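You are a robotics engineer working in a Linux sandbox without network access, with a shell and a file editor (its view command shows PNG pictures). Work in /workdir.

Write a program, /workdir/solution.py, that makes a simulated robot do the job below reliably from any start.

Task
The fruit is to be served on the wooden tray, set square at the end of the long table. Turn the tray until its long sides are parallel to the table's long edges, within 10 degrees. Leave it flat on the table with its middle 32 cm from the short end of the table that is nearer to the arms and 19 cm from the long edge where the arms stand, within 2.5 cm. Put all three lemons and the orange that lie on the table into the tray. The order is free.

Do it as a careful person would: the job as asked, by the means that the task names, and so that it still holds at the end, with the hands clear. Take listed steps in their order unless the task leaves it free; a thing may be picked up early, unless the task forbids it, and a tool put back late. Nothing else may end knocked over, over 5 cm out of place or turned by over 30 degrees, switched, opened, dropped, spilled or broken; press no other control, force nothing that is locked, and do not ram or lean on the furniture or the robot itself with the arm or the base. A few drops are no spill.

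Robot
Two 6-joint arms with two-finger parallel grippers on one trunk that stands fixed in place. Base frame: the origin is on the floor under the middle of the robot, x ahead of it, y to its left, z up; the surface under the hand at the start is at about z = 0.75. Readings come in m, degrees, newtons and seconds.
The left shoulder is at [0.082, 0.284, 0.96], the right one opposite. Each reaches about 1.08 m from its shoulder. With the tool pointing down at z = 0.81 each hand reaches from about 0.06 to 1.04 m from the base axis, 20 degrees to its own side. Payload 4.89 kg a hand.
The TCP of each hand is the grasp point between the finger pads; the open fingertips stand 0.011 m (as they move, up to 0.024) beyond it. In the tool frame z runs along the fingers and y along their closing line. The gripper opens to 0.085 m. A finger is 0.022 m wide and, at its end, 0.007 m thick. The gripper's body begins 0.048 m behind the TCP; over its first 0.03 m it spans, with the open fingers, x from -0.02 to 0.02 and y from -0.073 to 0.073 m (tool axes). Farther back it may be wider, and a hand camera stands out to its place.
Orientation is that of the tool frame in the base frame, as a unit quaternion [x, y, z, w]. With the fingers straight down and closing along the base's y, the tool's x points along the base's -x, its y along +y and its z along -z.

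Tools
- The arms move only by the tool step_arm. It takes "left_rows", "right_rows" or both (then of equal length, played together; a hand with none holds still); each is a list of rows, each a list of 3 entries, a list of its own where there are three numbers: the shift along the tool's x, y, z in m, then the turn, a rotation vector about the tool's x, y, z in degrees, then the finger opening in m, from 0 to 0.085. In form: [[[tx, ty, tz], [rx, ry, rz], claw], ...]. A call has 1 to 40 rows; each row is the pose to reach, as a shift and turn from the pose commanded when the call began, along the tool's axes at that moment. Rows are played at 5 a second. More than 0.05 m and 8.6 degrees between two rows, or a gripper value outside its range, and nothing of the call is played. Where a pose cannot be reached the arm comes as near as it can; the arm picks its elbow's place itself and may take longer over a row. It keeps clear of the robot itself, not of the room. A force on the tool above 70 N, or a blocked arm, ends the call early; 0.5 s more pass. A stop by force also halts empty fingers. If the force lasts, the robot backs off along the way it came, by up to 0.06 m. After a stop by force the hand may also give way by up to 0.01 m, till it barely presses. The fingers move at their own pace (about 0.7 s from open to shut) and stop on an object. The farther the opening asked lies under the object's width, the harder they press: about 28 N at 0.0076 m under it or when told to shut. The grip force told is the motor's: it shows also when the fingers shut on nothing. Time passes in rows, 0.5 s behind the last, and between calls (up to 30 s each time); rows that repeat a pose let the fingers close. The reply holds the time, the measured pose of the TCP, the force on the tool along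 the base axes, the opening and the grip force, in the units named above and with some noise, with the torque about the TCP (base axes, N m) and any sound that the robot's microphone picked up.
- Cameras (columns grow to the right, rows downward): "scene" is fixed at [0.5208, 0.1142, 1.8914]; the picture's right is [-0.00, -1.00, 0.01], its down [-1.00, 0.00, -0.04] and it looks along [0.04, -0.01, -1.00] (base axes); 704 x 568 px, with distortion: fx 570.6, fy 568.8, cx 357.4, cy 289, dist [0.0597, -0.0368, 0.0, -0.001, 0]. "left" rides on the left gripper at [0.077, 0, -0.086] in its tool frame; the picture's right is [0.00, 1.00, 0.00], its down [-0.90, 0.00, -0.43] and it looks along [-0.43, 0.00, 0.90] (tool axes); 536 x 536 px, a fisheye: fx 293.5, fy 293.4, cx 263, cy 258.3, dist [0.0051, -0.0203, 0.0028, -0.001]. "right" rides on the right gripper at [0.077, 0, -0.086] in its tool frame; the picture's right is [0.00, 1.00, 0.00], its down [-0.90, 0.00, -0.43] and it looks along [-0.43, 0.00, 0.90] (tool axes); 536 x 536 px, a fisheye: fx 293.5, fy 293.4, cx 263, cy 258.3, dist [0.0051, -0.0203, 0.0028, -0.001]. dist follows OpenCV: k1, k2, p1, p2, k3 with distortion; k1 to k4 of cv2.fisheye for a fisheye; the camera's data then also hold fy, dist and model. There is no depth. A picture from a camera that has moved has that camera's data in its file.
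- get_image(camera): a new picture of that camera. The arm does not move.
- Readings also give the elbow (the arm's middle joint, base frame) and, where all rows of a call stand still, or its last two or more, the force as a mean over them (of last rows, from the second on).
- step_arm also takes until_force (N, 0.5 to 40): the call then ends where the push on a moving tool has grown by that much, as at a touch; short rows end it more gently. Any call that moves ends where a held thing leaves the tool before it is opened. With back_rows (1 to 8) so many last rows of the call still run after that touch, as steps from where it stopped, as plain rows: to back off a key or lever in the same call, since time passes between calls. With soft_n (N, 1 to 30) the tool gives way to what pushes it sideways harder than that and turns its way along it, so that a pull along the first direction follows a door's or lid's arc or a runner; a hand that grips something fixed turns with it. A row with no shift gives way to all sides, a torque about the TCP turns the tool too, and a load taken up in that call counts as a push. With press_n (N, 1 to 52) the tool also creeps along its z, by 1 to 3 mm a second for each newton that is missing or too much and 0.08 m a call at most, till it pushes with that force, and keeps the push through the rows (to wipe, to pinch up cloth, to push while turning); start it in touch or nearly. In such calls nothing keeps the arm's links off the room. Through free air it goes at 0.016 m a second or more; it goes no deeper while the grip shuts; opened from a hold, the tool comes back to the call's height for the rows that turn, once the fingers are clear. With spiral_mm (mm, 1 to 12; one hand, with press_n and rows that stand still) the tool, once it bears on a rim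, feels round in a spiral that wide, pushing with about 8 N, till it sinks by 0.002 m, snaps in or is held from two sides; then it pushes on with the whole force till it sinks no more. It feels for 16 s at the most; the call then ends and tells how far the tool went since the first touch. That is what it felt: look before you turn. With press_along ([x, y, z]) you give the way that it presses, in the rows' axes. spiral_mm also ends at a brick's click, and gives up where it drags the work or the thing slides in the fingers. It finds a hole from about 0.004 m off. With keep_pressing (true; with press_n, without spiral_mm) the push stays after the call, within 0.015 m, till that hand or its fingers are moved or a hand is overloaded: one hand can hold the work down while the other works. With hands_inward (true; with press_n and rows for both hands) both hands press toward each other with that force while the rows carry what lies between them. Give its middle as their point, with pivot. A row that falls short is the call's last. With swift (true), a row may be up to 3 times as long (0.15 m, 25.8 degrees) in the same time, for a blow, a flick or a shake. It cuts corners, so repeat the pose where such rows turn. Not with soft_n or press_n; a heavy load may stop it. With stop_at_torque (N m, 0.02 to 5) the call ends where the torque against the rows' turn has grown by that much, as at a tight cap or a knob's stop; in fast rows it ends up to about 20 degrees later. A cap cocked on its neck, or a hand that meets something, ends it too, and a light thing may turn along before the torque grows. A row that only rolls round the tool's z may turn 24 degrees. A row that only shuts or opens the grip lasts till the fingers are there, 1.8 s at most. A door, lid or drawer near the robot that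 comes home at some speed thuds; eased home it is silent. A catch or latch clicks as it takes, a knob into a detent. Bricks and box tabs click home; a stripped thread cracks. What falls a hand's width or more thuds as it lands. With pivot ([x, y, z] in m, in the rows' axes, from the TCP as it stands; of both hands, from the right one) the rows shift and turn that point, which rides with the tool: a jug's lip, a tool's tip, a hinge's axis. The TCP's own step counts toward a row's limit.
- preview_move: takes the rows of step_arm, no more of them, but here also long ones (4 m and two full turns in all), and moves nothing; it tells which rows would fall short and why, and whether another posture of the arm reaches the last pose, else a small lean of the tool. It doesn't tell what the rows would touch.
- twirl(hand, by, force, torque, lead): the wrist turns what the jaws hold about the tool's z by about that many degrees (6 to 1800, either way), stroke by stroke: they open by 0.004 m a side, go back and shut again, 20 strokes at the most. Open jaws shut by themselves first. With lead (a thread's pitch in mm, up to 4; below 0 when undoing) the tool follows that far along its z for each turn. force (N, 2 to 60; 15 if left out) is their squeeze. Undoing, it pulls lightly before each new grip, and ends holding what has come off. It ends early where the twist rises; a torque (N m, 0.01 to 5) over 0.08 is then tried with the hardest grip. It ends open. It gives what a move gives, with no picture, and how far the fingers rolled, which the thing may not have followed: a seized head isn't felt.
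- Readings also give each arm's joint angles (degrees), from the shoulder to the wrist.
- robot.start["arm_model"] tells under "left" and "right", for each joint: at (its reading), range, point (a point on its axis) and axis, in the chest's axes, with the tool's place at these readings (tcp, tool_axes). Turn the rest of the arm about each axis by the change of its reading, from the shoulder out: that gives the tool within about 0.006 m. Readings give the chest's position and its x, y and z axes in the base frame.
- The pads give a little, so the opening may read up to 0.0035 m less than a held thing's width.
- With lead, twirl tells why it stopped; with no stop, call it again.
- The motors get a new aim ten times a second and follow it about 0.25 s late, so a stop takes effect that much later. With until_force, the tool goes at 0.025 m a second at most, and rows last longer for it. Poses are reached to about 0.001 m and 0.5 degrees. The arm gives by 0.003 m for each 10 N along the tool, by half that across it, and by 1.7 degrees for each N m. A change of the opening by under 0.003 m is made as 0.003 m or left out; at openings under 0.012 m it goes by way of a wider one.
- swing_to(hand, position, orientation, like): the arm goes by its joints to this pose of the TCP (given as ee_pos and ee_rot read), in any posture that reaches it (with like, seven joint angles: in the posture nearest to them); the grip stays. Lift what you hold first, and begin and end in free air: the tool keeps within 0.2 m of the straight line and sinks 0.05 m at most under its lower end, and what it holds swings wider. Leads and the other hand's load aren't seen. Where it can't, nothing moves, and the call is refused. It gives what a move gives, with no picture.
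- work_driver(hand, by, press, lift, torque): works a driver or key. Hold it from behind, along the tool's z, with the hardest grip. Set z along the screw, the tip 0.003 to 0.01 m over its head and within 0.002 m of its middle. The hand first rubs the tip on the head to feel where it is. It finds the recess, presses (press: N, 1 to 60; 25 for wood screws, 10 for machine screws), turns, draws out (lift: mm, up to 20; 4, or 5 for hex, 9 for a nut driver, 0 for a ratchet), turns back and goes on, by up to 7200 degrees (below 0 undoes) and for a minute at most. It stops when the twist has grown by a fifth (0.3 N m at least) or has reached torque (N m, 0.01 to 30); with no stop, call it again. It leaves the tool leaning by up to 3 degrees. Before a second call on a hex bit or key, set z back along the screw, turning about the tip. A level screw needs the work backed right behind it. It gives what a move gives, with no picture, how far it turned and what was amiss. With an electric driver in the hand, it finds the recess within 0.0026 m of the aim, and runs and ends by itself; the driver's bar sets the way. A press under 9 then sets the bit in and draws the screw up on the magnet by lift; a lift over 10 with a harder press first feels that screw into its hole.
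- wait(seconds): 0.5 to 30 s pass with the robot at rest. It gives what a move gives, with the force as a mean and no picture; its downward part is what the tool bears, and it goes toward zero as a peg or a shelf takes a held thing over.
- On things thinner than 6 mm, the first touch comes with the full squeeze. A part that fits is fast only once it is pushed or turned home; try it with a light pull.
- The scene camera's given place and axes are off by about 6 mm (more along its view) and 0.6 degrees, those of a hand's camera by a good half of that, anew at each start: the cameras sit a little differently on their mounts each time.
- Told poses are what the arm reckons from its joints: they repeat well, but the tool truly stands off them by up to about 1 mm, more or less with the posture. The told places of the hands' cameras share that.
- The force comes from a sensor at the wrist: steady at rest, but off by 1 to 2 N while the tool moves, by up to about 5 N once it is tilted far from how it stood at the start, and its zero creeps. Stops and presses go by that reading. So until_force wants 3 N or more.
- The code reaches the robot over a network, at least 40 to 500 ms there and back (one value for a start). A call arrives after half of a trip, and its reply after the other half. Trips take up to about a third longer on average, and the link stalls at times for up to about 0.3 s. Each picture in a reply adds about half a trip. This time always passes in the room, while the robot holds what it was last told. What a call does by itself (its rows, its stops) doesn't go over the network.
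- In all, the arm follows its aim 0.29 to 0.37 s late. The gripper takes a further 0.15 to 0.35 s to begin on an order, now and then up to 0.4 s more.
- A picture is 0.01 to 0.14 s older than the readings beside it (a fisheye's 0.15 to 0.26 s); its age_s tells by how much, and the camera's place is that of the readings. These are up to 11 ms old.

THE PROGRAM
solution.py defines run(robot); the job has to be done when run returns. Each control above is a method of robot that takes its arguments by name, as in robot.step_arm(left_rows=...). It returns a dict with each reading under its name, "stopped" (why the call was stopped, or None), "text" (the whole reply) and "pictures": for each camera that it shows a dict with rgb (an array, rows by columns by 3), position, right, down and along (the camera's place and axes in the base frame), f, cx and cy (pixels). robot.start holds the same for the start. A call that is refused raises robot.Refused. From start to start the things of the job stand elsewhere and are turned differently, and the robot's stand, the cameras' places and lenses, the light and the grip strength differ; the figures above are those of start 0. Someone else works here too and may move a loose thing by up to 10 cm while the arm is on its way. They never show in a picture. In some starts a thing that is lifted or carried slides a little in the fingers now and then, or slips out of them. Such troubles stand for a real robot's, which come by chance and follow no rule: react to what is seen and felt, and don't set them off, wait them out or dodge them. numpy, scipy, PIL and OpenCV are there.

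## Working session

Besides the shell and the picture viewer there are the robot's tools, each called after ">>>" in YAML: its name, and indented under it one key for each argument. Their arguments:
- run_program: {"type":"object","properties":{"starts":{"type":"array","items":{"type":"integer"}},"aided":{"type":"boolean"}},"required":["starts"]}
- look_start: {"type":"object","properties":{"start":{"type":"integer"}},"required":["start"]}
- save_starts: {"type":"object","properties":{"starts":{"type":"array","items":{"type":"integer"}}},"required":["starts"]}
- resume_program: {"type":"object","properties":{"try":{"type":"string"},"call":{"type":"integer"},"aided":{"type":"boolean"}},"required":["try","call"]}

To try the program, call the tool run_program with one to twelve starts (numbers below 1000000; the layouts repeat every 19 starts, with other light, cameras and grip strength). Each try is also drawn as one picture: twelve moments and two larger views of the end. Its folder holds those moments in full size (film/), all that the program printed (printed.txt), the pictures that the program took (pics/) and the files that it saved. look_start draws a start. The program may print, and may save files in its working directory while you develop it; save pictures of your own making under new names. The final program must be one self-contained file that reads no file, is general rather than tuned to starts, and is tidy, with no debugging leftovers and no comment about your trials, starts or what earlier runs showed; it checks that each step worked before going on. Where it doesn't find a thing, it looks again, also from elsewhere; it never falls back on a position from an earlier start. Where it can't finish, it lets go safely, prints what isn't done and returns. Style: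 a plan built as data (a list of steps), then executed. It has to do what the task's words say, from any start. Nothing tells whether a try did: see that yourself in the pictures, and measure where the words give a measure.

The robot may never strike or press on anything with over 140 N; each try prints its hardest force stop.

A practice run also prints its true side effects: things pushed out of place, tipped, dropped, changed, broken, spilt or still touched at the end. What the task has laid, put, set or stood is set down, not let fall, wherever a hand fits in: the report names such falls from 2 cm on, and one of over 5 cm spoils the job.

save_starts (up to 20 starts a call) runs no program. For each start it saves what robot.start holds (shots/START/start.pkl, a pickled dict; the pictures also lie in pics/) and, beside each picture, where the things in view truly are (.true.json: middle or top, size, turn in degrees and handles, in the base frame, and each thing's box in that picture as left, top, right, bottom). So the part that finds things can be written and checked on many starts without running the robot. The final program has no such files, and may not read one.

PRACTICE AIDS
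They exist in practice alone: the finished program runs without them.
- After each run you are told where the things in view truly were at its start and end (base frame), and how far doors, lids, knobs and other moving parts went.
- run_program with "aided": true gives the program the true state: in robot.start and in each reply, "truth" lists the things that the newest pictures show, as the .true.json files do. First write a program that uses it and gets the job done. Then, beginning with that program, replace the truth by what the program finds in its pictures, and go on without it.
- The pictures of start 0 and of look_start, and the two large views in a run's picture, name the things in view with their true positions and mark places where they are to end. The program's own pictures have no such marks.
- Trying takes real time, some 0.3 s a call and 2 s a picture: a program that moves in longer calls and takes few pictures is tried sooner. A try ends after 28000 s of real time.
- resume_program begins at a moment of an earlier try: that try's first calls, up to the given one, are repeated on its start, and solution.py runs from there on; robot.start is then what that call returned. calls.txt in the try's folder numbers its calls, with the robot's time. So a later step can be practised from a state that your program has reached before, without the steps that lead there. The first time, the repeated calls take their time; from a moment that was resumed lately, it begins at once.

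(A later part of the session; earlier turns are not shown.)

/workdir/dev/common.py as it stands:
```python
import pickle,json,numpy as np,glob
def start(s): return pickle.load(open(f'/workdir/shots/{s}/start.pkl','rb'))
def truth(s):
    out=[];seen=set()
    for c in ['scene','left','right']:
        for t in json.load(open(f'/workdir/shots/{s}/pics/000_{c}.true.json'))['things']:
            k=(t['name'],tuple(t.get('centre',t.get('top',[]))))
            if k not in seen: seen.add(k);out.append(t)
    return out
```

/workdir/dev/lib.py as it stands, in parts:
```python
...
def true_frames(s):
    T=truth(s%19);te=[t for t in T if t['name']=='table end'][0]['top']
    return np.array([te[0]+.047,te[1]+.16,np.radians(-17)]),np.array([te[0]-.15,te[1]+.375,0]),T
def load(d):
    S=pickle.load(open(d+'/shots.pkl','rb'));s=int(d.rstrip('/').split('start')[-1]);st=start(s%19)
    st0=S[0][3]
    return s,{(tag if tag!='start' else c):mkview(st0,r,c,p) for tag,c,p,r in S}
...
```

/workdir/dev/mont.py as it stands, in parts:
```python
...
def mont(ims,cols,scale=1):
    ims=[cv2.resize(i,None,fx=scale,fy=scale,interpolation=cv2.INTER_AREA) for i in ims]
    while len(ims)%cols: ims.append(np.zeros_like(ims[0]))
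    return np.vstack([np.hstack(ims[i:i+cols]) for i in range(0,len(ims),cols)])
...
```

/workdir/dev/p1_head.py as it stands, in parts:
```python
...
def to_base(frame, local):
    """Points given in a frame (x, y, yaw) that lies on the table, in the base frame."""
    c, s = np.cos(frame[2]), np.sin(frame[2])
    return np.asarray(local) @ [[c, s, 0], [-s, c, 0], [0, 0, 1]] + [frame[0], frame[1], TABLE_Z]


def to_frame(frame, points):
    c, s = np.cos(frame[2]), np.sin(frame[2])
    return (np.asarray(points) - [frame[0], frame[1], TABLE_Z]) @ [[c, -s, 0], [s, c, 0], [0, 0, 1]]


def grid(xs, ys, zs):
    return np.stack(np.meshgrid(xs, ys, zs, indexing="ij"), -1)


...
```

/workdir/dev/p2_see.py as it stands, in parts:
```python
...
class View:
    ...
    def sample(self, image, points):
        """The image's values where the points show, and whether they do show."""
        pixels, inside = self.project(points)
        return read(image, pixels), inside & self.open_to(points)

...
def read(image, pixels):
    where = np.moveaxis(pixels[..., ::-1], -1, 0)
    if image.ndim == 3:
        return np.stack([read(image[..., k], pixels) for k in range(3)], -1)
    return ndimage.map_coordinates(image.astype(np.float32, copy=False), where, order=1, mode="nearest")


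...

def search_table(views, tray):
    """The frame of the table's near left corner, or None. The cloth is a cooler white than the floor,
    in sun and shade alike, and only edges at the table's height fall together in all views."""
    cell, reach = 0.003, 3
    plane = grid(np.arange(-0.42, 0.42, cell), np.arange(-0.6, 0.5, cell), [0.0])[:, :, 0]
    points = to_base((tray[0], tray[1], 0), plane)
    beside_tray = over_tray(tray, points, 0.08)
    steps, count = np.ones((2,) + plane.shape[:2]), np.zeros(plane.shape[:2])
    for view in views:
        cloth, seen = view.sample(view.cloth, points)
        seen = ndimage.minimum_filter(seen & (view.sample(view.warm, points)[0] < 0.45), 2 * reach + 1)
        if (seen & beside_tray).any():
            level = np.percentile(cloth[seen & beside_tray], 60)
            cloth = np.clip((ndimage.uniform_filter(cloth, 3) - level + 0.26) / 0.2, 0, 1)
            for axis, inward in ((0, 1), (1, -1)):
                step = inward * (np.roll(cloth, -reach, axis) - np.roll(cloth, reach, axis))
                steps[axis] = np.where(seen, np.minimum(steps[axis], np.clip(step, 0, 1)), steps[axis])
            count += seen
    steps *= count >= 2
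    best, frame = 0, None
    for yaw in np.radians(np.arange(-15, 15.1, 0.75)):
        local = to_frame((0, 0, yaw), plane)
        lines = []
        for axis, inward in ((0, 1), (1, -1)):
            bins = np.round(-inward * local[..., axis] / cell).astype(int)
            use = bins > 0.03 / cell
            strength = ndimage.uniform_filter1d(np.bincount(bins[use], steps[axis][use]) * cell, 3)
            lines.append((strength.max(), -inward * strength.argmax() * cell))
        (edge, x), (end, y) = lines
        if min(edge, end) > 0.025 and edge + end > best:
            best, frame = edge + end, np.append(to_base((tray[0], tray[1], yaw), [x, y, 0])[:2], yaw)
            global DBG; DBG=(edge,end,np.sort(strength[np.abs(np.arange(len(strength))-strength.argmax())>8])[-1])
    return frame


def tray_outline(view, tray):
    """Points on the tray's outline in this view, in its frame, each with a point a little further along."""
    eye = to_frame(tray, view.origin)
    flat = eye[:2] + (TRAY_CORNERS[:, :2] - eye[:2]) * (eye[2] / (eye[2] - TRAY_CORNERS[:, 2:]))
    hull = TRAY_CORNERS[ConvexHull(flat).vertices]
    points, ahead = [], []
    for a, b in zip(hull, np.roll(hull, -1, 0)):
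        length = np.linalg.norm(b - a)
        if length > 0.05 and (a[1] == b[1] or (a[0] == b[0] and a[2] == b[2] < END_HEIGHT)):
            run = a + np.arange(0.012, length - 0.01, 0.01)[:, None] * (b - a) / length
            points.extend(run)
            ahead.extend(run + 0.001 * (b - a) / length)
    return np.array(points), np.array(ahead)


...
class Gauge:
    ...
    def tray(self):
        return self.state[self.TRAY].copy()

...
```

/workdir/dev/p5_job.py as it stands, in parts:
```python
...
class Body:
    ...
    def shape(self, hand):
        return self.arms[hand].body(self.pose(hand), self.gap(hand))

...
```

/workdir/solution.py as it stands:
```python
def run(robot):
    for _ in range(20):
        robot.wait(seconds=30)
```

```bash
cd /workdir; cat dev/p5_job.py
```

```text
# ---------------------------------------------------------------- moving

class Surprise(Exception):
    """A step did not go as planned."""


class Body:
    """The robot, its latest readings and its plain moves."""

    def __init__(self, robot):
        self.robot, self.now = robot, robot.start
        self.arms = {hand: Arm(robot.start, hand) for hand in HANDS}
        self.opening = dict.fromkeys(HANDS, OPEN)

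    def pose(self, hand):
        return read_pose(self.now, hand)

    def gap(self, hand):
        return float(np.clip(self.now[hand + "_finger_gap"], 0, OPEN))

    def shape(self, hand):
        return self.arms[hand].body(self.pose(hand), self.gap(hand))

    def view(self, camera, picture=None):
        picture = picture or self.robot.get_image(camera=camera)["pictures"][camera]
        return View(camera, picture, np.vstack([self.shape(hand) for hand in HANDS]))

    def _play(self, poses, **options):
        rows = {}
        for hand, run in poses.items():
            turn = Rotation.from_quat(self.now[hand + "_ee_rot"]).inv()
            shifts = turn.apply(run[:, :3] - self.now[hand + "_ee_pos"])
            turns = (turn * Rotation.from_matrix(tool_axes(run))).as_rotvec(degrees=True)
            rows[hand + "_rows"] = [[a.tolist(), b.tolist(), self.opening[hand]] for a, b in zip(shifts, turns)]
        try:
            self.now = self.robot.step_arm(**rows, **options)
        except self.robot.Refused as refusal:
            raise Surprise(f"a move was refused: {refusal}") from refusal
        return self.now["stopped"]

    def follow(self, ways, pace, **options):
        """Move hands together along ways of equally many poses, by pace a row. Returns why it stopped, or None."""
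        ways = {hand: np.vstack([self.pose(hand), way]) for hand, way in ways.items()}
        legs = [np.diff(way, axis=0) for way in ways.values()]
        rows = np.max([np.maximum(np.linalg.norm(leg[:, :3], axis=1) / pace,
                                  np.linalg.norm(leg[:, 3:], axis=1) / np.radians(6)) for leg in legs], axis=0)
        marks = np.r_[0, np.cumsum(rows + 1e-6)]
        times = np.linspace(0, marks[-1], int(marks[-1]) + 2)[1:]
        for part in np.array_split(times, len(times) // 38 + 1):
            part = np.r_[part, part[-1], part[-1]]
            poses = {hand: np.column_stack([np.interp(part, marks, line) for line in way.T]) for hand, way in ways.items()}
            stopped = self._play(poses, **options)
            if stopped:
                return stopped
        return None

    def go(self, ways, pace, **options):
        """The same for a move that has to arrive."""
        stopped = self.follow(ways, pace, **options)
        if stopped:
            raise Surprise(f"a move was stopped: {stopped}")
        for hand, way in ways.items():
            if np.linalg.norm(self.pose(hand)[:3] - way[-1][:3]) > 0.008:
                raise Surprise(f"the {hand} hand fell short")

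    def set_fingers(self, hands, opening):
        self.opening.update(dict.fromkeys(hands, float(opening)))
        rows = {hand + "_rows": [[[0, 0, 0], [0, 0, 0], self.opening[hand]]] * 5 for hand in hands}
        self.now = self.robot.step_arm(**rows)

    def rest(self, seconds):
        self.now = self.robot.wait(seconds=seconds)


# ---------------------------------------------------------------- the job's steps

PARKED = {"left": pose_at([0.42, 0.55, 1.08]), "right": pose_at([0.42, -0.5, 1.08])}
SIDE = {"left": 1, "right": -1}
OTHER = {"left": "right", "right": "left"}
FREE_PACE, CARRY_PACE, SLIDE_PACE, TOUCH_PACE = 0.04, 0.016, 0.008, 0.002

# Places to look from: the hand, then x, y and z from the tray's middle or the table's corner, heading and tilt.
OVER_TRAY = [("left", 0, 0, 0.3, 0, 0), ("left", -0.06, 0, 0.28, -80, 0),
             ("left", 0.03, 0.08, 0.33, -40, 0), ("left", -0.04, 0.05, 0.33, 30, 0)]
OVER_TABLE = [("right", 0.13, -0.62, 0.25, 0, 10), ("right", 0.09, -0.87, 0.25, 20, 30),
              ("right", 0.12, -0.6, 0.25, -30, 35), ("left", 0.22, -0.38, 0.25, -70, 35)]

Load = namedtuple("Load", "hand fruit gap way")


class Job:
    """What is known of the table, and the steps that a plan is made of."""

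    def __init__(self, robot):
        self.body, self.gauge = Body(robot), Gauge()
        self.room, self.load = None, None
        self.tray_moves, self.missed = 0, []

    def planner(self, hand, but=None):
        return Planner(self.room, self.body.arms[hand], self.body.shape(OTHER[hand]), but)

    def travel(self, hand, goal):
        """Take an empty hand to a pose. Before the room is known, all ways are high above the table."""
        start = self.body.pose(hand)
        if np.abs(goal - start).max() > 0.01:
            way = self.planner(hand).way(start, goal, self.body.gap(hand)) if self.room else [goal]
            if way is None:
                raise Surprise(f"there is no free way for the {hand} hand")
            self.body.go({hand: way}, FREE_PACE)

    def look_from(self, frame, place):
        hand, x, y, z, heading, tilt = place
        self.travel(hand, pose_at(to_base((frame[0], frame[1], 0), [x, y, z]), *np.radians([heading, tilt])))
        return self.look(hand)

    def look(self, camera):
        return self.gauge.mounted(self.body.view(camera))

    def park(self):
        for hand in HANDS:
            self.travel(hand, PARKED[hand])

    def find_tray(self, views):
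        """Fit the tray to these views, wherever it is now. Returns whether it was found."""
        guess = search_tray(views)
        return guess is not None and self.gauge.fit(views, guess)

    def survey(self):
        """Find the tray, the table's corner and what stands on the table."""
        self.park()
        views = [self.look("scene")]
        tray = search_tray(views)
        for y in (0.3, 0.0):
            if tray is None:
                views.append(self.look_from((0, 0), ("left", 0.55, y, 0.35, 0, 0)))
                tray = search_tray(views)
        if tray is None:
            raise Surprise("the tray is not to be seen")
        for count, place in enumerate(OVER_TRAY, 1):
            views.append(self.look_from(tray, place))
            table = search_table(views, tray) if count > 1 else None
            if table is not None:
                break
        else:
            raise Surprise("the table's corner is not to be seen")
        around = []
        for place in OVER_TABLE:
            self.travel(OTHER[place[0]], PARKED[OTHER[place[0]]])
            around.append(self.look_from(table, place))
        self.gauge = Gauge()
        self.gauge.set_table(table)
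        if not self.find_tray(views + around):
            raise Surprise("the views of the tray do not agree")
        table = self.gauge.table
        vase, glass = find_vase(around, table), find_glass([views[0]] + around[2:], table)
        self.room = Room(table, [post for post in (vase, glass) if post], vase and Leaves([views[0]] + around, vase),
                         find_chair(views + around, table, self.gauge.tray))
        self.room.update(table, self.gauge.tray, find_fruit(views + around, self.gauge.tray, table))
        print("survey", np.round(table, 4), np.round(self.gauge.tray, 4), np.round(self.room.posts, 3).tolist(), self.room.chair and np.round(self.room.chair, 2).tolist())

    def look_over(self):
        """Find the tray and all fruit anew, from more places if some are missing."""
        if self.room is None:
            self.survey()
        self.travel("right", PARKED["right"])
        views = [self.look_from(self.room.tray, place) for place in OVER_TRAY[1::-1]]
        self.travel("left", PARKED["left"])
        views.append(self.look("scene"))
        if not self.find_tray(views):
            raise Surprise("the tray is not to be seen")
        for place in OVER_TABLE + [None]:
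            fruit = find_fruit(views, self.gauge.tray, self.gauge.table)
            self.room.update(self.gauge.table, self.gauge.tray, fruit)
            if place is None or all(sum(one.kind == kind and one.whole for one in fruit) >= count
                                    for kind, count in WANTED.items()):
                break
            self.travel(OTHER[place[0]], PARKED[OTHER[place[0]]])
            views.append(self.look_from(self.room.table, place))
        print("look", self.body.now["time"], np.round(self.room.tray, 4), np.round(self.tray_goal(), 4), [(f.kind[0], np.round(f.centre[:2], 3).tolist(), int(f.whole)) for f in fruit])

    def tray_goal(self):
        """The tray's frame when it is set: square, or as near to that as leaves a gap to what stands beside it."""
        table = self.room.table
        inward, along = np.array([FROM_EDGE, FROM_END]) - HEM_ALLOWANCE
        x, y, _ = to_base(table, [inward, -along, 0])
        rim = grid(TRAY_HALF[0] * np.array([-1, 1]), TRAY_HALF[1] * np.linspace(-1, 1, 47), [0.0])
        frames = [np.array([x, y, table[2] + turn]) for turn in np.radians(np.arange(-4, 4.1, 0.5))]
        return max(frames, key=lambda frame: min(self.room.post_distance(to_base(frame, rim)).min(), 0.01)
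                   - 0.01 * abs(frame[2] - table[2]))

    def tray_is_set(self):
        off = self.room.tray - self.tray_goal()
        return np.hypot(*off[:2]) < (0.003 if self.tray_moves < 2 else 0.005) and abs(off[2]) < np.radians(3)

    def in_trays_way(self, fruit):
        """Whether the tray, or the fingers on its ends, would sweep over this fruit."""
        frames = np.linspace(self.room.tray, self.tray_goal(), 12)
        x, y = np.abs([to_frame(frame, fruit.centre)[:2] for frame in frames]).T
        clear = np.minimum(beyond(x - TRAY_HALF[0], y - TRAY_HALF[1]), beyond(x - 0.012, y - TRAY_HALF[1] - 0.018))
        return clear.min() < FRUIT_STRETCH[fruit.kind] * fruit.radius + 0.004

    def tray_grips(self):
        tray = self.room.tray
        return {hand: pose_at(to_base(tray, [0, side * (TRAY_HALF[1] - TRAY_WALL / 2), 0.05]), tray[2])
                for hand, side in SIDE.items()}

    def grip_tray(self):
        """Pinch both ends of the tray, after a last look from just above them."""
        self.body.set_fingers(HANDS, 0.05)
        for _ in range(3):
            for hand, grip in self.tray_grips().items():
                self.travel(hand, raised(grip, 0.08))
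            expected = self.room.tray
            views = [self.look(camera) for camera in CAMERAS]
            if not (self.gauge.fit(views, expected) or self.find_tray(views)):
                raise Surprise("the tray is not where it was")
            self.room.tray = self.gauge.tray
            print(" grip tray", np.round(self.room.tray, 4))
            if np.abs(self.room.tray - expected).max() < 0.015:
                break
            if any(self.in_trays_way(fruit) for fruit in self.room.fruit if not fruit.in_tray):
                raise Surprise("the tray has been moved")
        else:
            raise Surprise("the tray keeps moving")
        self.body.go({hand: [raised(grip, 0.05), grip] for hand, grip in self.tray_grips().items()}, 0.005, until_force=5)
        self.body.set_fingers(HANDS, 0)
        self.check_tray_held()

    def check_tray_held(self):
        print(" tray", [(self.body.gap(h), self.body.now[h + "_ft_force"]) for h in HANDS])
        if not all(0.005 < self.body.gap(hand) < 0.025 for hand in HANDS):
            raise Surprise("the fingers do not hold the tray's ends")

    def slide_tray(self):
        """Turn and slide the held tray to its place, flat on the table."""
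        tray, ways = self.room.tray, {}
        frames = np.linspace(tray, self.tray_goal(), 10)
        for hand in HANDS:
            pose = self.body.pose(hand)
            ways[hand] = [pose_at(to_base(frame, to_frame(tray, pose[:3])), pose[3] + frame[2] - tray[2], pose[4])
                          for frame in frames]
        self.tray_moves += 1
        self.body.go(ways, SLIDE_PACE)
        self.room.tray = frames[-1]
        self.check_tray_held()

    def release_tray(self):
        self.body.set_fingers(HANDS, 0.03)
        self.body.go({hand: [raised(self.body.pose(hand), 0.08)] for hand in HANDS}, CARRY_PACE)
        self.body.set_fingers(HANDS, OPEN)

    def choose_grasp(self, fruit, hands):
        """The hand, its pose and opening to take a fruit, and its pose to set the fruit down."""
        options = []
        for hand in hands:
            parked = self.body.arms[OTHER[hand]].body(PARKED[OTHER[hand]], OPEN)
            planner = Planner(self.room, self.body.arms[hand], parked, fruit)
            cost, grasp, gap = planner.grasp(fruit)
            more, spot = planner.spot(fruit, grasp, gap, SIDE[hand])
            options.append((cost + more, hand, grasp, gap, spot))
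        cost, *best = min(options, key=lambda option: option[0])
        print(" grasp", fruit.kind, np.round(fruit.centre, 3), round(fruit.radius, 4), round(np.degrees(fruit.heading)), np.round([o[0] for o in options], 1), best[0], round(best[2], 3), np.round(np.degrees(best[1][3:])), np.round(best[3][:2], 2), np.round(np.degrees(best[3][3:])))
        if cost > BLOCKED:
            raise Surprise(f"there is no room to take the {fruit.kind}")
        return best

    def look_closely(self, hand, fruit):
        """The fruit as the hand's camera sees it from nearby. All that it sees has to be where it was."""
        seen = find_fruit([self.look(hand)], self.room.tray, self.room.table)
        closer = None
        for one in seen:
            known = min(self.room.fruit, key=lambda other: np.linalg.norm(other.centre - one.centre))
            off = np.linalg.norm(known.centre - one.centre)
            if known is fruit and off < 0.02:
                closer = one
            elif one.whole and one.distance < 0.6 and off > 0.025 and not one.in_tray:
                raise Surprise(f"a {one.kind} has been moved")
        if closer is None:
            raise Surprise(f"the {fruit.kind} is not where it was")
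        print(" close", np.round(closer.centre, 4), round(closer.radius, 4), round(np.degrees(closer.heading)), closer.whole)
        self.room.fruit = [closer if one is fruit else one for one in self.room.fruit]
        return closer

    def pick(self, fruit):
        """Take a fruit from the table."""
        self.missed.append(fruit.centre)
        hand, grasp, gap, spot = self.choose_grasp(fruit, HANDS)
        self.travel(OTHER[hand], PARKED[OTHER[hand]])
        self.travel(hand, backed_off(grasp, STAND_OFF))
        fruit = self.look_closely(hand, fruit)
        hand, grasp, gap, spot = self.choose_grasp(fruit, [hand])
        way = self.planner(hand, fruit).way(raised(grasp, CARRY_HEIGHT), raised(spot, CARRY_HEIGHT), 2 * fruit.radius, fruit)
        if way is None:
            raise Surprise(f"there is no free way to carry the {fruit.kind}")
        self.body.opening[hand] = gap
        self.travel(hand, backed_off(grasp, STAND_OFF))
        self.body.go({hand: [backed_off(grasp, 0.07), grasp]}, 0.005, until_force=5)
        self.look(hand)
        self.body.set_fingers([hand], 0)
        self.load = Load(hand, fruit, gap, way)
        self.check_fruit_held()

    def check_fruit_held(self):
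        hand, fruit, _, _ = self.load
        print(" held", self.body.now["time"], self.body.gap(hand), self.body.now[hand + "_ft_force"], np.round(self.body.pose(hand)[:3], 3))
        if self.body.gap(hand) < 1.3 * fruit.radius:
            raise Surprise(f"the {fruit.kind} is not in the fingers")

    def carry(self):
        """Bring the held fruit low over the table to its spot in the tray."""
        self.body.go({self.load.hand: self.load.way}, CARRY_PACE)
        self.check_fruit_held()

    def lower(self, hand, depth):
        return self.body.follow({hand: [raised(self.body.pose(hand), -depth)]}, TOUCH_PACE, until_force=3.5)

    def set_down(self):
        """Lower the held fruit till it bears on the tray, then let go."""
        hand, fruit, gap, _ = self.load
        touched = self.lower(hand, CARRY_HEIGHT + 0.015)
        print(" down", touched)
        self.check_fruit_held()
        if not touched:
            raise Surprise(f"the {fruit.kind} found nothing to rest on")
        pose = self.body.pose(hand)
        self.body.set_fingers([hand], min(OPEN, max(gap, self.body.gap(hand) + 0.015)))
        self.load = None
        self.missed.pop()
        served = fruit._replace(centre=pose[:3], heading=pose[3], in_tray=True)
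        self.room.fruit = [served if one is fruit else one for one in self.room.fruit]
        self.body.go({hand: [backed_off(pose, STAND_OFF)]}, CARRY_PACE)
        self.body.set_fingers([hand], OPEN)

    def let_go(self):
        """After a surprise: set down whatever is held where it is, and draw the hands back."""
        self.body.rest(1.0)
        for hand in HANDS:
            if self.load and self.load.hand == hand and self.body.gap(hand) > self.load.fruit.radius:
                self.lower(hand, self.body.pose(hand)[2] - TABLE_Z - 0.02)
            if self.body.opening[hand] == 0 and self.body.gap(hand) > 0.004:
                self.body.set_fingers([hand], min(OPEN, self.body.gap(hand) + 0.018))
        self.load = None
        for hand in HANDS:
            pose = self.body.pose(hand)
            if pose[2] < TABLE_Z + 0.12:
                self.body.follow({hand: [backed_off(pose, TABLE_Z + 0.13 - pose[2])]}, CARRY_PACE)
        self.body.set_fingers(HANDS, OPEN)

    def left_undone(self):
        if self.room is None:
            return ["nothing was moved, since the tray and the table were not found"]
        undone = [] if self.tray_is_set() else ["the tray is not set at its place"]
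        for kind, count in WANTED.items():
            served = sum(fruit.kind == kind and fruit.in_tray for fruit in self.room.fruit)
            if served < count:
                undone.append(f"{count - served} of {count} {kind}s not in the tray")
        return undone


# ---------------------------------------------------------------- the plan

Step = namedtuple("Step", "action arguments", defaults=[()])
ROUNDS = 12


def make_plan(job):
    """The steps that are left: fruit in the tray's way, then the tray, then the fruit from near to far."""
    room = job.room
    corner = to_base(room.tray, [-TRAY_HALF[0], -TRAY_HALF[1], 0])
    lying = sorted((fruit for fruit in room.fruit if not fruit.in_tray),
                   key=lambda fruit: np.linalg.norm(fruit.centre - corner)
                   + sum(np.linalg.norm(fruit.centre - place) < 0.02 for place in job.missed))
    tray_steps = []
    if not job.tray_is_set():
        lying = [fruit for fruit in lying if job.in_trays_way(fruit)]
        tray_steps = [Step(job.grip_tray), Step(job.slide_tray), Step(job.release_tray)]
    fruit_steps = [step for fruit in lying for step in (Step(job.pick, [fruit]), Step(job.carry), Step(job.set_down))]
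    return fruit_steps + tray_steps


def run(robot):
    job = Job(robot)
    for rounds_left in reversed(range(ROUNDS)):
        try:
            job.look_over()
            plan = make_plan(job) if rounds_left else []
            for step in plan:
                step.action(*step.arguments)
            if not plan:
                break
        except Surprise as surprise:
            print(f"Looking again, as {surprise}.", job.body.now["time"])
            job.let_go()
    job.park()
    undone = job.left_undone()
    print("Not done: " + "; ".join(undone) + "." if undone else "The tray is set and the fruit is served.")
```

```bash
cd /workdir; cat dev/lib.py dev/t6.py dev/build.sh dev/mont.py; ls runs/005_start38 runs/005_start38/pics; cat runs/005_start38/printed.txt | head -50
```

```text
import sys,glob,pickle,json,time
sys.path.insert(0,'/workdir/dev')
from common import start,truth
from mont import mont
for f in sorted(glob.glob('/workdir/dev/p[0-9]_*.py')): exec(compile(open(f).read(),f,'exec'))
def mkview(st,reading,c,pic):
    B=np.vstack([Arm(st,h).body(read_pose(reading,h),reading[h+'_finger_gap']) for h in HANDS])
    return View(c,pic,B)
def true_frames(s):
    T=truth(s%19);te=[t for t in T if t['name']=='table end'][0]['top']
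    return np.array([te[0]+.047,te[1]+.16,np.radians(-17)]),np.array([te[0]-.15,te[1]+.375,0]),T
def load(d):
    S=pickle.load(open(d+'/shots.pkl','rb'));s=int(d.rstrip('/').split('start')[-1]);st=start(s%19)
    st0=S[0][3]
    return s,{(tag if tag!='start' else c):mkview(st0,r,c,p) for tag,c,p,r in S}
def fitted(n):
    s,V=load(f'/workdir/runs/004_start{n}');tt,tb,T=true_frames(s)
    t=search_tray([V[c] for c in CAMERAS])
    g=Gauge();g.set_table(search_table([V[c] for c in ['scene','left','right','L1','L2']],t));g.fit(list(V.values()),t)
    return V,g,np.array([tb[0]-.54,tb[1]-.575,0]),T
def plot(xy,c,lim,scale=400,size=4,extra=None):
    (x0,x1),(y0,y1)=lim;im=np.full((int((y1-y0)*scale),int((x1-x0)*scale),3),255,'u1')
    f=lambda p:(int((p[0]-x0)*scale),int((y1-p[1])*scale))
    for g in np.arange(np.ceil(x0*10),x1*10)/10:cv2.line(im,f((g,y0)),f((g,y1)),(220,)*3);cv2.putText(im,f'{g:.1f}',f((g,y0+.005)),0,.3,(0,0,0))
    for g in np.arange(np.ceil(y0*10),y1*10)/10:cv2.line(im,f((x0,g)),f((x1,g)),(220,)*3);cv2.putText(im,f'{g:.1f}',f((x0,g)),0,.3,(0,0,0))
    if len(xy):
      col=cv2.applyColorMap((np.clip(c,0,1)*255).astype('u1')[:,None],cv2.COLORMAP_TURBO)[:,0]
      for p,k in zip(xy,col):
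        a,b=f(p);im[max(b-size//2,0):max(b+size//2+1,0),max(a-size//2,0):max(a+size//2+1,0)]=k
    if extra is not None:
        for p in extra:cv2.circle(im,f(p),0,(0,0,0))
    return im
def picview(path):
    p=json.load(open(path+'.json'));p['rgb']=cv2.imread(path+'.png')[...,::-1].copy();c=path.split('_')[-1]
    B=np.zeros((0,4))
    if c!='scene':
        C=np.array([p['right'],p['down'],p['along']]).T;K=np.array([[0,1,0],[-.902,0,-.431],[-.431,0,.902]]).T
        A=C@K.T;pos=np.array(p['position'])-A@[.077,0,-.087];hb=hand_balls(.085);B=np.c_[pos+hb[:,:3]@A.T,hb[:,3]]
    return View(c,p,B)
import lib
from lib import *
np.set_printoptions(precision=1,suppress=True,linewidth=160)
k=np.array([1000,1000,57.3])
for n in list(range(19,31))+[38]:
    tt,tb,T=true_frames(n)
    V=load(f'../runs/004_start{n}')[1] if n<38 else {a:picview('../runs/005_start38/pics/'+k) for a,k in(('S','004_scene'),('L1','006_left'),('L2','009_left'))}
    o=[]
    for keys in (['L1','L2'],['S','L1','L2']):
        f=search_table([V[c] for c in keys],tt)
        o.append('None' if f is None else f'{(f-tb)*k} {np.array(lib.DBG)*100}')
    print(n,*o,sep=' | ')
cd /workdir/dev; cat p[0-9]_*.py > ../solution.py; python -m py_compile ../solution.py && wc -l ../solution.py
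import cv2,numpy as np,sys
def mont(ims,cols,scale=1):
    ims=[cv2.resize(i,None,fx=scale,fy=scale,interpolation=cv2.INTER_AREA) for i in ims]
    while len(ims)%cols: ims.append(np.zeros_like(ims[0]))
    return np.vstack([np.hstack(ims[i:i+cols]) for i in range(0,len(ims),cols)])
if __name__=='__main__':
    for k,rng in enumerate([range(0,6),range(6,12),range(12,19)]):
        ims=[]
        for s in rng:
            i=cv2.imread(f'shots/{s}/pics/000_scene.png');cv2.putText(i,str(s),(10,30),0,1,(0,0,255),2);ims.append(i)
        cv2.imwrite(f'dev/m{k}.png',mont(ims,3,0.9))
runs/005_start38:
calls.txt
film
film.png
pics
printed.txt
solution.py

runs/005_start38/pics:
000_left.json
000_left.png
000_right.json
000_right.png
000_scene.json
000_scene.png
004_scene.json
004_scene.png
006_left.json
006_left.png
009_left.json
009_left.png
013_right.json
013_right.png
015_right.json
015_right.png
018_right.json
018_right.png
022_left.json
022_left.png
025_left.json
025_left.png
027_left.json
027_left.png
030_scene.json
030_scene.png
036_scene.json
036_scene.png
037_left.json
037_left.png
038_right.json
038_right.png
051_left.json
051_left.png
054_left.json
054_left.png
056_scene.json
056_scene.png
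061_scene.json
061_scene.png
062_left.json
062_left.png
063_right.json
063_right.png
079_left.json
079_left.png
082_left.json
082_left.png
084_scene.json
084_scene.png
089_scene.json
089_scene.png
090_left.json
090_left.png
091_right.json
091_right.png
106_left.json
106_left.png
108_left.json
108_left.png
110_scene.json
110_scene.png
115_scene.json
115_scene.png
116_left.json
116_left.png
117_right.json
117_right.png
131_left.json
131_left.png
133_left.json
133_left.png
135_scene.json
135_scene.png
139_scene.json
139_scene.png
140_left.json
140_left.png
141_right.json
141_right.png
155_left.json
155_left.png
157_left.json
157_left.png
159_scene.json
159_scene.png
163_scene.json
163_scene.png
164_left.json
164_left.png
165_right.json
165_right.png
175_left.json
175_left.png
177_left.json
177_left.png
179_scene.json
179_scene.png
183_scene.json
183_scene.png
184_left.json
184_left.png
185_right.json
185_right.png
198_left.json
198_left.png
200_left.json
200_left.png
202_scene.json
202_scene.png
206_scene.json
206_scene.png
207_left.json
207_left.png
208_right.json
208_right.png
221_left.json
221_left.png
223_left.json
223_left.png
225_scene.json
225_scene.png
229_scene.json
229_scene.png
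230_left.json
230_left.png
231_right.json
231_right.png
244_left.json
244_left.png
246_left.json
246_left.png
248_scene.json
248_scene.png
252_scene.json
252_scene.png
253_left.json
253_left.png
254_right.json
254_right.png
267_left.json
267_left.png
269_left.json
269_left.png
271_scene.json
271_scene.png
275_scene.json
275_scene.png
276_left.json
276_left.png
277_right.json
277_right.png
286_left.json
286_left.png
289_left.json
289_left.png
291_scene.json
291_scene.png
survey [0.5459 0.6887 0.0011] [ 0.7376  0.3618 -0.2955] [[0.919, -0.211, 0.056, 0.19], [0.925, 0.091, 0.049, 0.14]] [[-0.07, -1.21, -0.0], [-0.01, -0.8, 0.08]]
look 54.6 [ 0.7375  0.362  -0.2948] [7.213e-01 3.865e-01 6.000e-04] [('l', [0.656, -0.038], 1), ('l', [0.621, -0.23], 1), ('l', [0.814, -0.211], 1), ('o', [0.898, -0.087], 1)]
 grip tray [ 0.7374  0.3615 -0.2951]
 tray [(0.0107, [2.8, 8.8, 0.1]), (0.0107, [-3.1, -11.7, 1.2])]
 tray [(0.0107, [26.6, 12.9, 0.2]), (0.0112, [7.3, -6.5, 0.4])]
look 104.3 [ 0.7294  0.3895 -0.0117] [0.7212 0.3867 0.001 ] [('l', [0.657, -0.039], 1), ('l', [0.621, -0.23], 1), ('l', [0.815, -0.212], 1), ('o', [0.898, -0.087], 1)]
 grip tray [ 0.7298  0.3894 -0.0108]
 tray [(0.0107, [0.5, 9.1, -0.1]), (0.0107, [-0.2, -4.4, -0.3])]
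Looking again, as the left hand fell short. 127.0
look 159.7 [ 0.7283  0.3905 -0.0234] [0.7212 0.3866 0.001 ] [('l', [0.657, -0.038], 1), ('l', [0.621, -0.231], 1), ('l', [0.815, -0.212], 1), ('o', [0.898, -0.088], 1)]
 grip tray [ 0.7284  0.3903 -0.0226]
 tray [(0.0107, [-0.3, 7.6, 0.3]), (0.0107, [-2.3, -10.0, 2.4])]
Looking again, as the left hand fell short. 182.1
look 214.2 [ 0.7282  0.3915 -0.0232] [0.7213 0.3866 0.0011] [('l', [0.657, -0.037], 1), ('l', [0.621, -0.231], 1), ('l', [0.815, -0.212], 1), ('o', [0.898, -0.088], 1)]
 grip tray [ 0.7285  0.3914 -0.0227]
 tray [(0.0107, [0.3, 8.0, 0.3]), (0.0107, [0.4, -10.2, -0.3])]
Looking again, as the left hand fell short. 236.3
look 268.9 [ 0.7283  0.3919 -0.0231] [0.7213 0.3866 0.0012] [('l', [0.657, -0.038], 1), ('l', [0.621, -0.231], 1), ('l', [0.815, -0.212], 1), ('o', [0.899, -0.088], 1)]
 grip tray [ 0.7285  0.3919 -0.0222]
 tray [(0.0107, [-0.5, 8.5, 0.2]), (0.0107, [0.0, -7.0, 0.6])]
Looking again, as the left hand fell short. 291.4
look 323.8 [ 0.7283  0.3916 -0.0222] [0.7214 0.3866 0.0012] [('l', [0.657, -0.037], 1), ('l', [0.621, -0.231], 1), ('l', [0.815, -0.212], 1), ('o', [0.899, -0.088], 1)]
 grip tray [ 0.7286  0.3914 -0.0211]
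 tray [(0.0107, [0.0, 7.7, 0.3]), (0.0107, [-1.3, -11.0, 0.3])]
 tray [(0.0112, [22.7, 16.7, 0.2]), (0.0112, [6.6, 0.6, -0.4])]
look 371.7 [ 0.7285  0.3918 -0.0202] [0.7213 0.3866 0.0013] [('l', [0.657, -0.038], 1), ('l', [0.621, -0.231], 1), ('l', [0.815, -0.212], 1), ('o', [0.899, -0.088], 1)]
 grip tray [ 0.7286  0.392  -0.0195]
 tray [(0.0107, [-0.9, 7.5, 0.1]), (0.0107, [-1.4, -10.7, 0.9])]
Looking again, as the left hand fell short. 394.1
look 426.3 [ 0.7282  0.3917 -0.0221] [0.7214 0.3867 0.0013] [('l', [0.657, -0.038], 1), ('l', [0.621, -0.231], 1), ('l', [0.816, -0.213], 1), ('o', [0.899, -0.088], 1)]
 grip tray [ 0.7283  0.3919 -0.0218]
 tray [(0.0107, [-0.5, 6.3, 1.1]), (0.0107, [0.3, -9.4, 0.9])]
Looking again, as the left hand fell short. 449.0
look 481.1 [ 0.7285  0.3925 -0.02  ] [0.7214 0.3867 0.0014] [('l', [0.657, -0.038], 1), ('l', [0.621, -0.231], 1), ('l', [0.815, -0.212], 1), ('o', [0.899, -0.088], 1)]
 grip tray [ 0.7285  0.3926 -0.02  ]
 tray [(0.0107, [0.1, 8.8, 0.6]), (0.0107, [-0.3, -6.8, -0.6])]
Looking again, as the left hand fell short. 503.5
look 536.0 [ 0.7283  0.392  -0.0203] [0.7214 0.3868 0.0014] [('l', [0.657, -0.038], 1), ('l', [0.621, -0.231], 1), ('l', [0.815, -0.212], 1), ('o', [0.899, -0.088], 1)]
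 grip tray [ 0.7286  0.392  -0.0199]
 tray [(0.0107, [0.0, 10.1, 0.6]), (0.0107, [-0.8, -7.2, -0.8])]
Looking again, as the left hand fell short. 558.6
look 591.2 [ 0.7282  0.3921 -0.0209] [0.7214 0.3868 0.0014] [('l', [0.657, -0.039], 1), ('l', [0.621, -0.231], 1), ('l', [0.816, -0.213], 1), ('o', [0.899, -0.088], 1)]
 grip tray [ 0.7283  0.392  -0.0209]
 tray [(0.0107, [-1.0, 7.7, 0.2]), (0.0107, [-0.8, -10.1, 0.3])]
 tray [(0.0112, [21.2, 15.2, -0.1]), (0.0112, [6.1, -1.2, 0.3])]
look 639.4 [ 0.7288  0.3919 -0.0168] [0.7214 0.3868 0.0014] [('l', [0.657, -0.038], 1), ('l', [0.621, -0.232], 1), ('l', [0.816, -0.213], 1), ('o', [0.899, -0.088], 1)]
Not done: the tray is not set at its place; 3 of 3 lemons not in the tray; 1 of 1 oranges not in the tray.
```

View /workdir/start0/pics/000_scene.png

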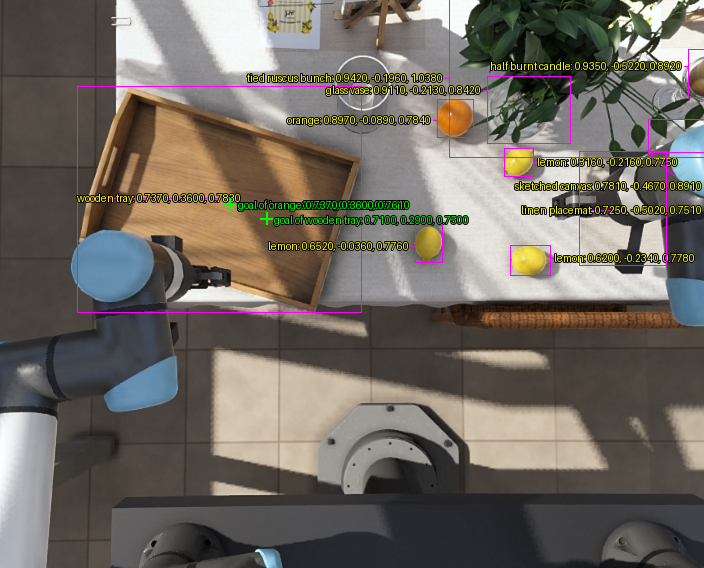

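```bash
cd /workdir/dev; cat > t16.py <<'E'
from lib import *
ims=[]
for n in (21,23,28):
    s,V=load(f'../runs/004_start{n}')
    print(list(V.keys()))
    for k in ('L1','L2','L3','L4'):
        if k in V: ims.append(V[k].picture['rgb'][...,::-1].copy()); print(k,np.round(V[k].origin,2),np.round(V[k].axes[2],2))
for k in ('006_left','009_left','025_left','027_left'):
    ims.append(cv2.imread(f'../runs/005_start38/pics/{k}.png'))
ims=[cv2.resize(i,(536,536)) for i in ims]
cv2.imwrite('a.png',mont(ims,4,0.6))
E
python t16.py | head -12
```

```text
['scene', 'left', 'right', 'L1', 'L2', 'L3', 'R1', 'R2', 'R3', 'S']
L1 [0.71 0.25 1.14] [ 0.43 -0.   -0.9 ]
L2 [0.66 0.39 1.12] [ 0.08 -0.43 -0.9 ]
L3 [0.72 0.26 1.03] [ 0.29 -0.82 -0.49]
['scene', 'left', 'right', 'L1', 'L2', 'L3', 'R1', 'R2', 'R3', 'S']
L1 [0.61 0.32 1.14] [ 0.43  0.   -0.9 ]
L2 [0.57 0.45 1.12] [ 0.08 -0.43 -0.9 ]
L3 [0.63 0.32 1.03] [ 0.29 -0.82 -0.5 ]
['scene', 'left', 'right', 'L1', 'L2', 'L3', 'R1', 'R2', 'R3', 'S']
L1 [0.66 0.32 1.14] [ 0.43 -0.   -0.9 ]
L2 [0.67 0.38 1.12] [ 0.08 -0.43 -0.9 ]
L3 [0.73 0.25 1.03] [ 0.29 -0.82 -0.5 ]
```

View /workdir/dev/a.png

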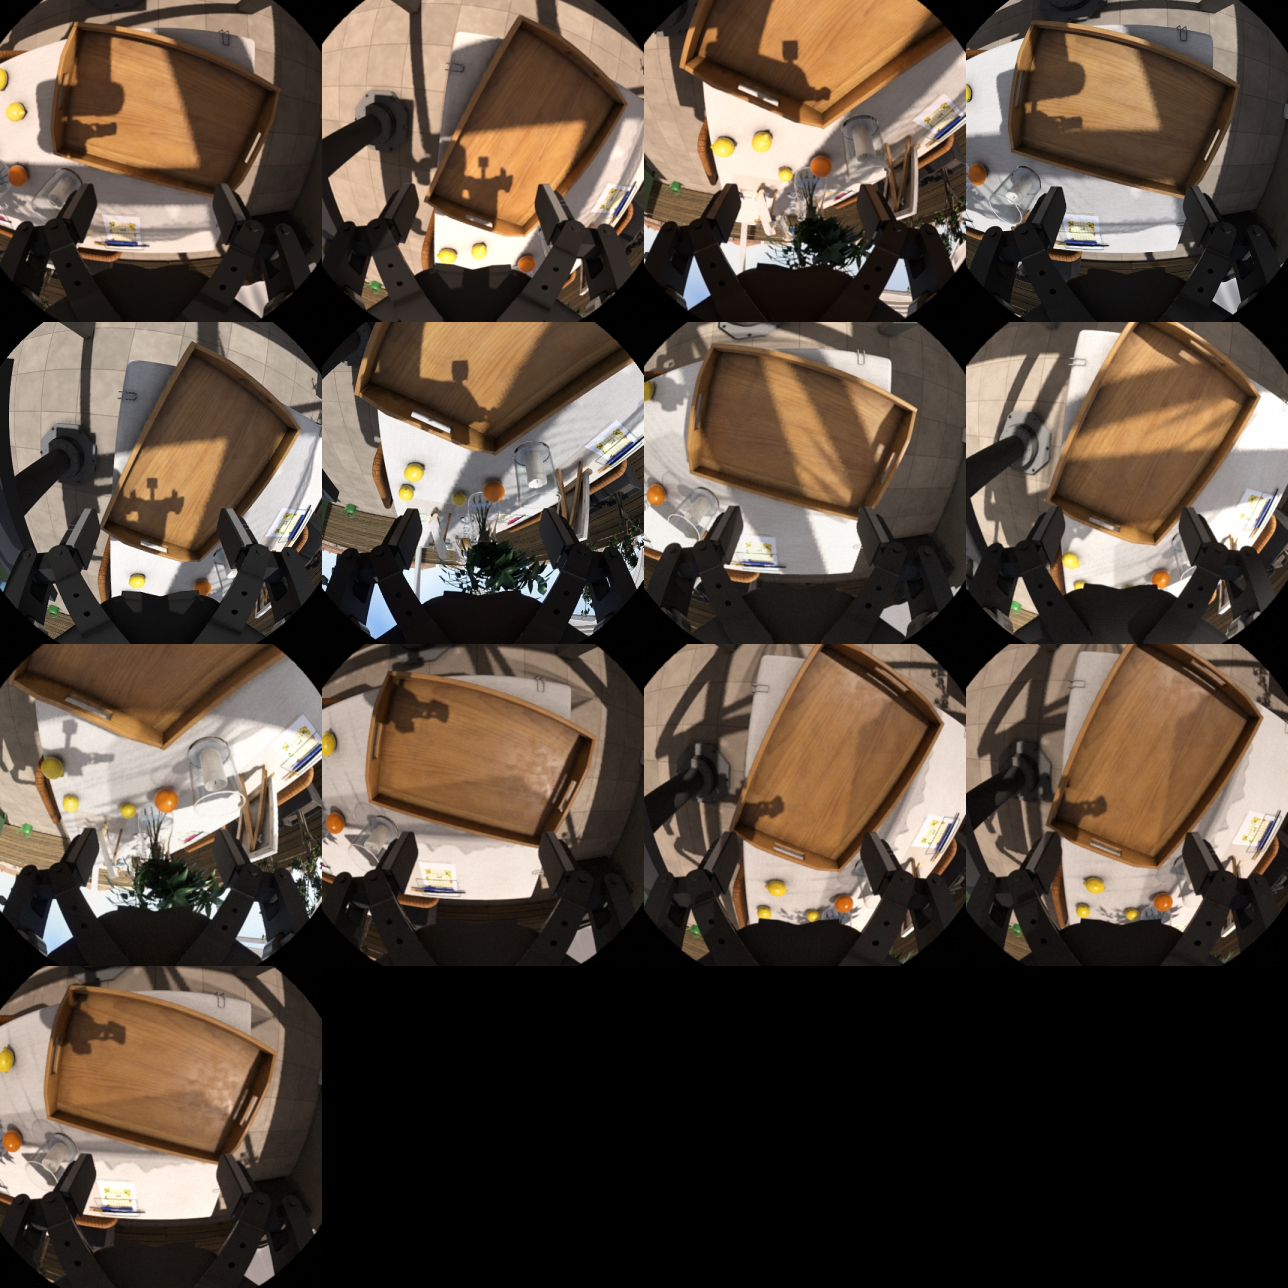

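```bash
cd /workdir/dev; python - <<'E'
s=open('p2_see.py').read()
a=s.index('def search_table');b=s.index('def tray_outline')
s=s[:a]+'''def search_table(views, tray):
    """The frame of the table's near left corner, or None. The cloth is a cooler white than the floor,
    in sun and shade alike, and only edges at the table's height fall together in most views."""
    cell, reach = 0.003, 3
    plane = grid(np.arange(-0.42, 0.5, cell), np.arange(-0.6, 0.5, cell), [0.0])[:, :, 0]
    points = to_base((tray[0], tray[1], 0), plane)
    steps = np.full((len(views), 2) + plane.shape[:2], np.inf)
    for view, seen_steps in zip(views, steps):
        cloth, seen = view.sample(view.cloth, points)
        cloth = ndimage.uniform_filter(cloth, 3)
        seen = ndimage.minimum_filter(seen & (view.sample(view.warm, points)[0] < 0.45), 2 * reach + 1)
        for axis, inward in ((0, 1), (1, -1)):
            step = inward * (np.roll(cloth, -reach, axis) - np.roll(cloth, reach, axis))
            seen_steps[axis][seen] = np.clip((step[seen] - 0.03) / 0.15, 0, 1)
    count = np.isfinite(steps).sum(0)
    steps = np.where(count >= 2, np.take_along_axis(np.sort(steps, 0), (count[None] - 1) // 2, 0)[0], 0)
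    best, frame = 0, None
    for yaw in np.radians(np.arange(-15, 15.1, 0.75)):
        local = to_frame((0, 0, yaw), plane)
        lines = []
        for axis, inward in ((0, 1), (1, -1)):
            bins = np.round(-inward * local[..., axis] / cell).astype(int)
            use = bins > 0.03 / cell
            strength = ndimage.uniform_filter1d(np.bincount(bins[use], steps[axis][use]) * cell, 3)
            lines.append((strength.max(), -inward * strength.argmax() * cell))
        (edge, x), (end, y) = lines
        if min(edge, end) > 0.025 and edge + end > best:
            best, frame = edge + end, np.append(to_base((tray[0], tray[1], yaw), [x, y, 0])[:2], yaw)
            global DBG; DBG=(edge,end,np.sort(strength[np.abs(np.arange(len(strength))-strength.argmax())>8])[-1])
    return frame


'''+s[b:]
open('p2_see.py','w').write(s)
E
sed -i "s/for keys in (\['L1','L2'\],\['S','L1','L2'\])/for keys in (['L1','L2'],['S','L1','L2'],[k for k in ['S','L1','L2','left'] if k in V])/" t6.py; python t6.py
```

```text
19 | [-0.6 -4.1  1.5] [25.6  8.4  0.2] | [ -0.4 -10.1   1.5] [28.5 21.9  0.2] | [-0.8 -4.6  0.8] [31.8 34.8  0.2]
20 | [ 1.8  3.6 -0.8] [20.   5.4  0.1] | [-3.9  7.4  0.8] [36.5  6.2  0.1] | [2. 7. 0.] [37.5 13.7  0. ]
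21 | [-0.7  1.9  1.5] [19.2  6.4  0.2] | [ 5. -2.  0.] [40.2 13.7  0.2] | [ 2. -2.  0.] [51.6 24.4  4.8]
22 | [-0.8  1.4  0.8] [23.2  4.4  1.6] | [-1.4 40.4  0.8] [36.7  6.   5. ] | [ -0.5 -25.6   0.8] [38.4  8.4  4.4]
23 | [2.1 1.5 0.8] [24.2  6.4  0. ] | [5. 1. 0.] [45.  24.2  0.6] | [5. 1. 0.] [44.8 34.3  5.9]
24 | [2. 4. 0.] [22.8  7.   0.1] | [2.1 1.5 0.8] [42.1 14.9  0.1] | [2.1 4.5 0.8] [40.2 15.6  0. ]
25 | [ 8.2 -1.5  0.8] [27.9  7.1  0.1] | [ 5.2 -4.5  0.8] [47.3 37.4  0.1] | [ 2.2 -4.5  0.8] [50.7 37.8  0.5]
26 | [ 5.2 -1.5  0.8] [28.2  6.8  0.3] | [ 5. -5.  0.] [32.1 10.8  0.4] | [ 5. -5.  0.] [37.8 10.6  1.7]
27 | [-4.  4.  0.] [23.7  6.4  0.1] | [-6.9  4.3  0.8] [38.9  9.8  0.1] | [-6.8  1.4  0.8] [48.4 28.3  0. ]
28 | [5. 1. 0.] [22.2  7.7  0.2] | [2. 4. 0.] [35.9  8.9  0.5] | [2. 1. 0.] [34.9 21.5  0.7]
29 | [ 7.6  0.  -1.5] [20.2  6.9  0.1] | [ 4.8  3.5 -0.8] [26.9 17.7  0.2] | [ 4.8  0.5 -0.8] [30.8 31.   7.8]
30 | [ 4.8 -2.5 -0.8] [21.   7.3  0.1] | [ 4.8 -2.5 -0.8] [30.1  7.8  0.1] | [ 4.8 -2.5 -0.8] [31.7  8.9  0.2]
38 | [2.1 4.5 0.8] [27.7  7.4  0.8] | [ 1.9  6.6 -0.8] [32.9  7.4  1.1] | [ 1.9  6.6 -0.8] [32.9  7.4  1.1]
```

```bash
cd /workdir/dev; cat > t16.py <<'E'
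from lib import *
ims=[]
n=22
s,V=load(f'../runs/004_start{n}')
tt,tb,T=true_frames(n)
plane = grid(np.arange(0.5,-0.42, -.003), np.arange(0.5, -0.4, -.003), [0.0])[:, :, 0]
P=to_base((tt[0],tt[1],0),plane)
for k in ('S','L1','L2','left'):
    r,seen=V[k].sample(V[k].rgb,P); ims.append((r[...,::-1]*seen[...,None]).clip(0,255).astype('u1'))
for k in ('S','L1','L2','left'):
    r,seen=V[k].sample(V[k].cloth,P); ims.append(np.repeat((((r+.4)*400)*seen).clip(0,255).astype('u1')[...,None],3,2))
cv2.imwrite('a.png',mont(ims,4,1))
E
python t16.py | head -12
```

```text
(no output)
```

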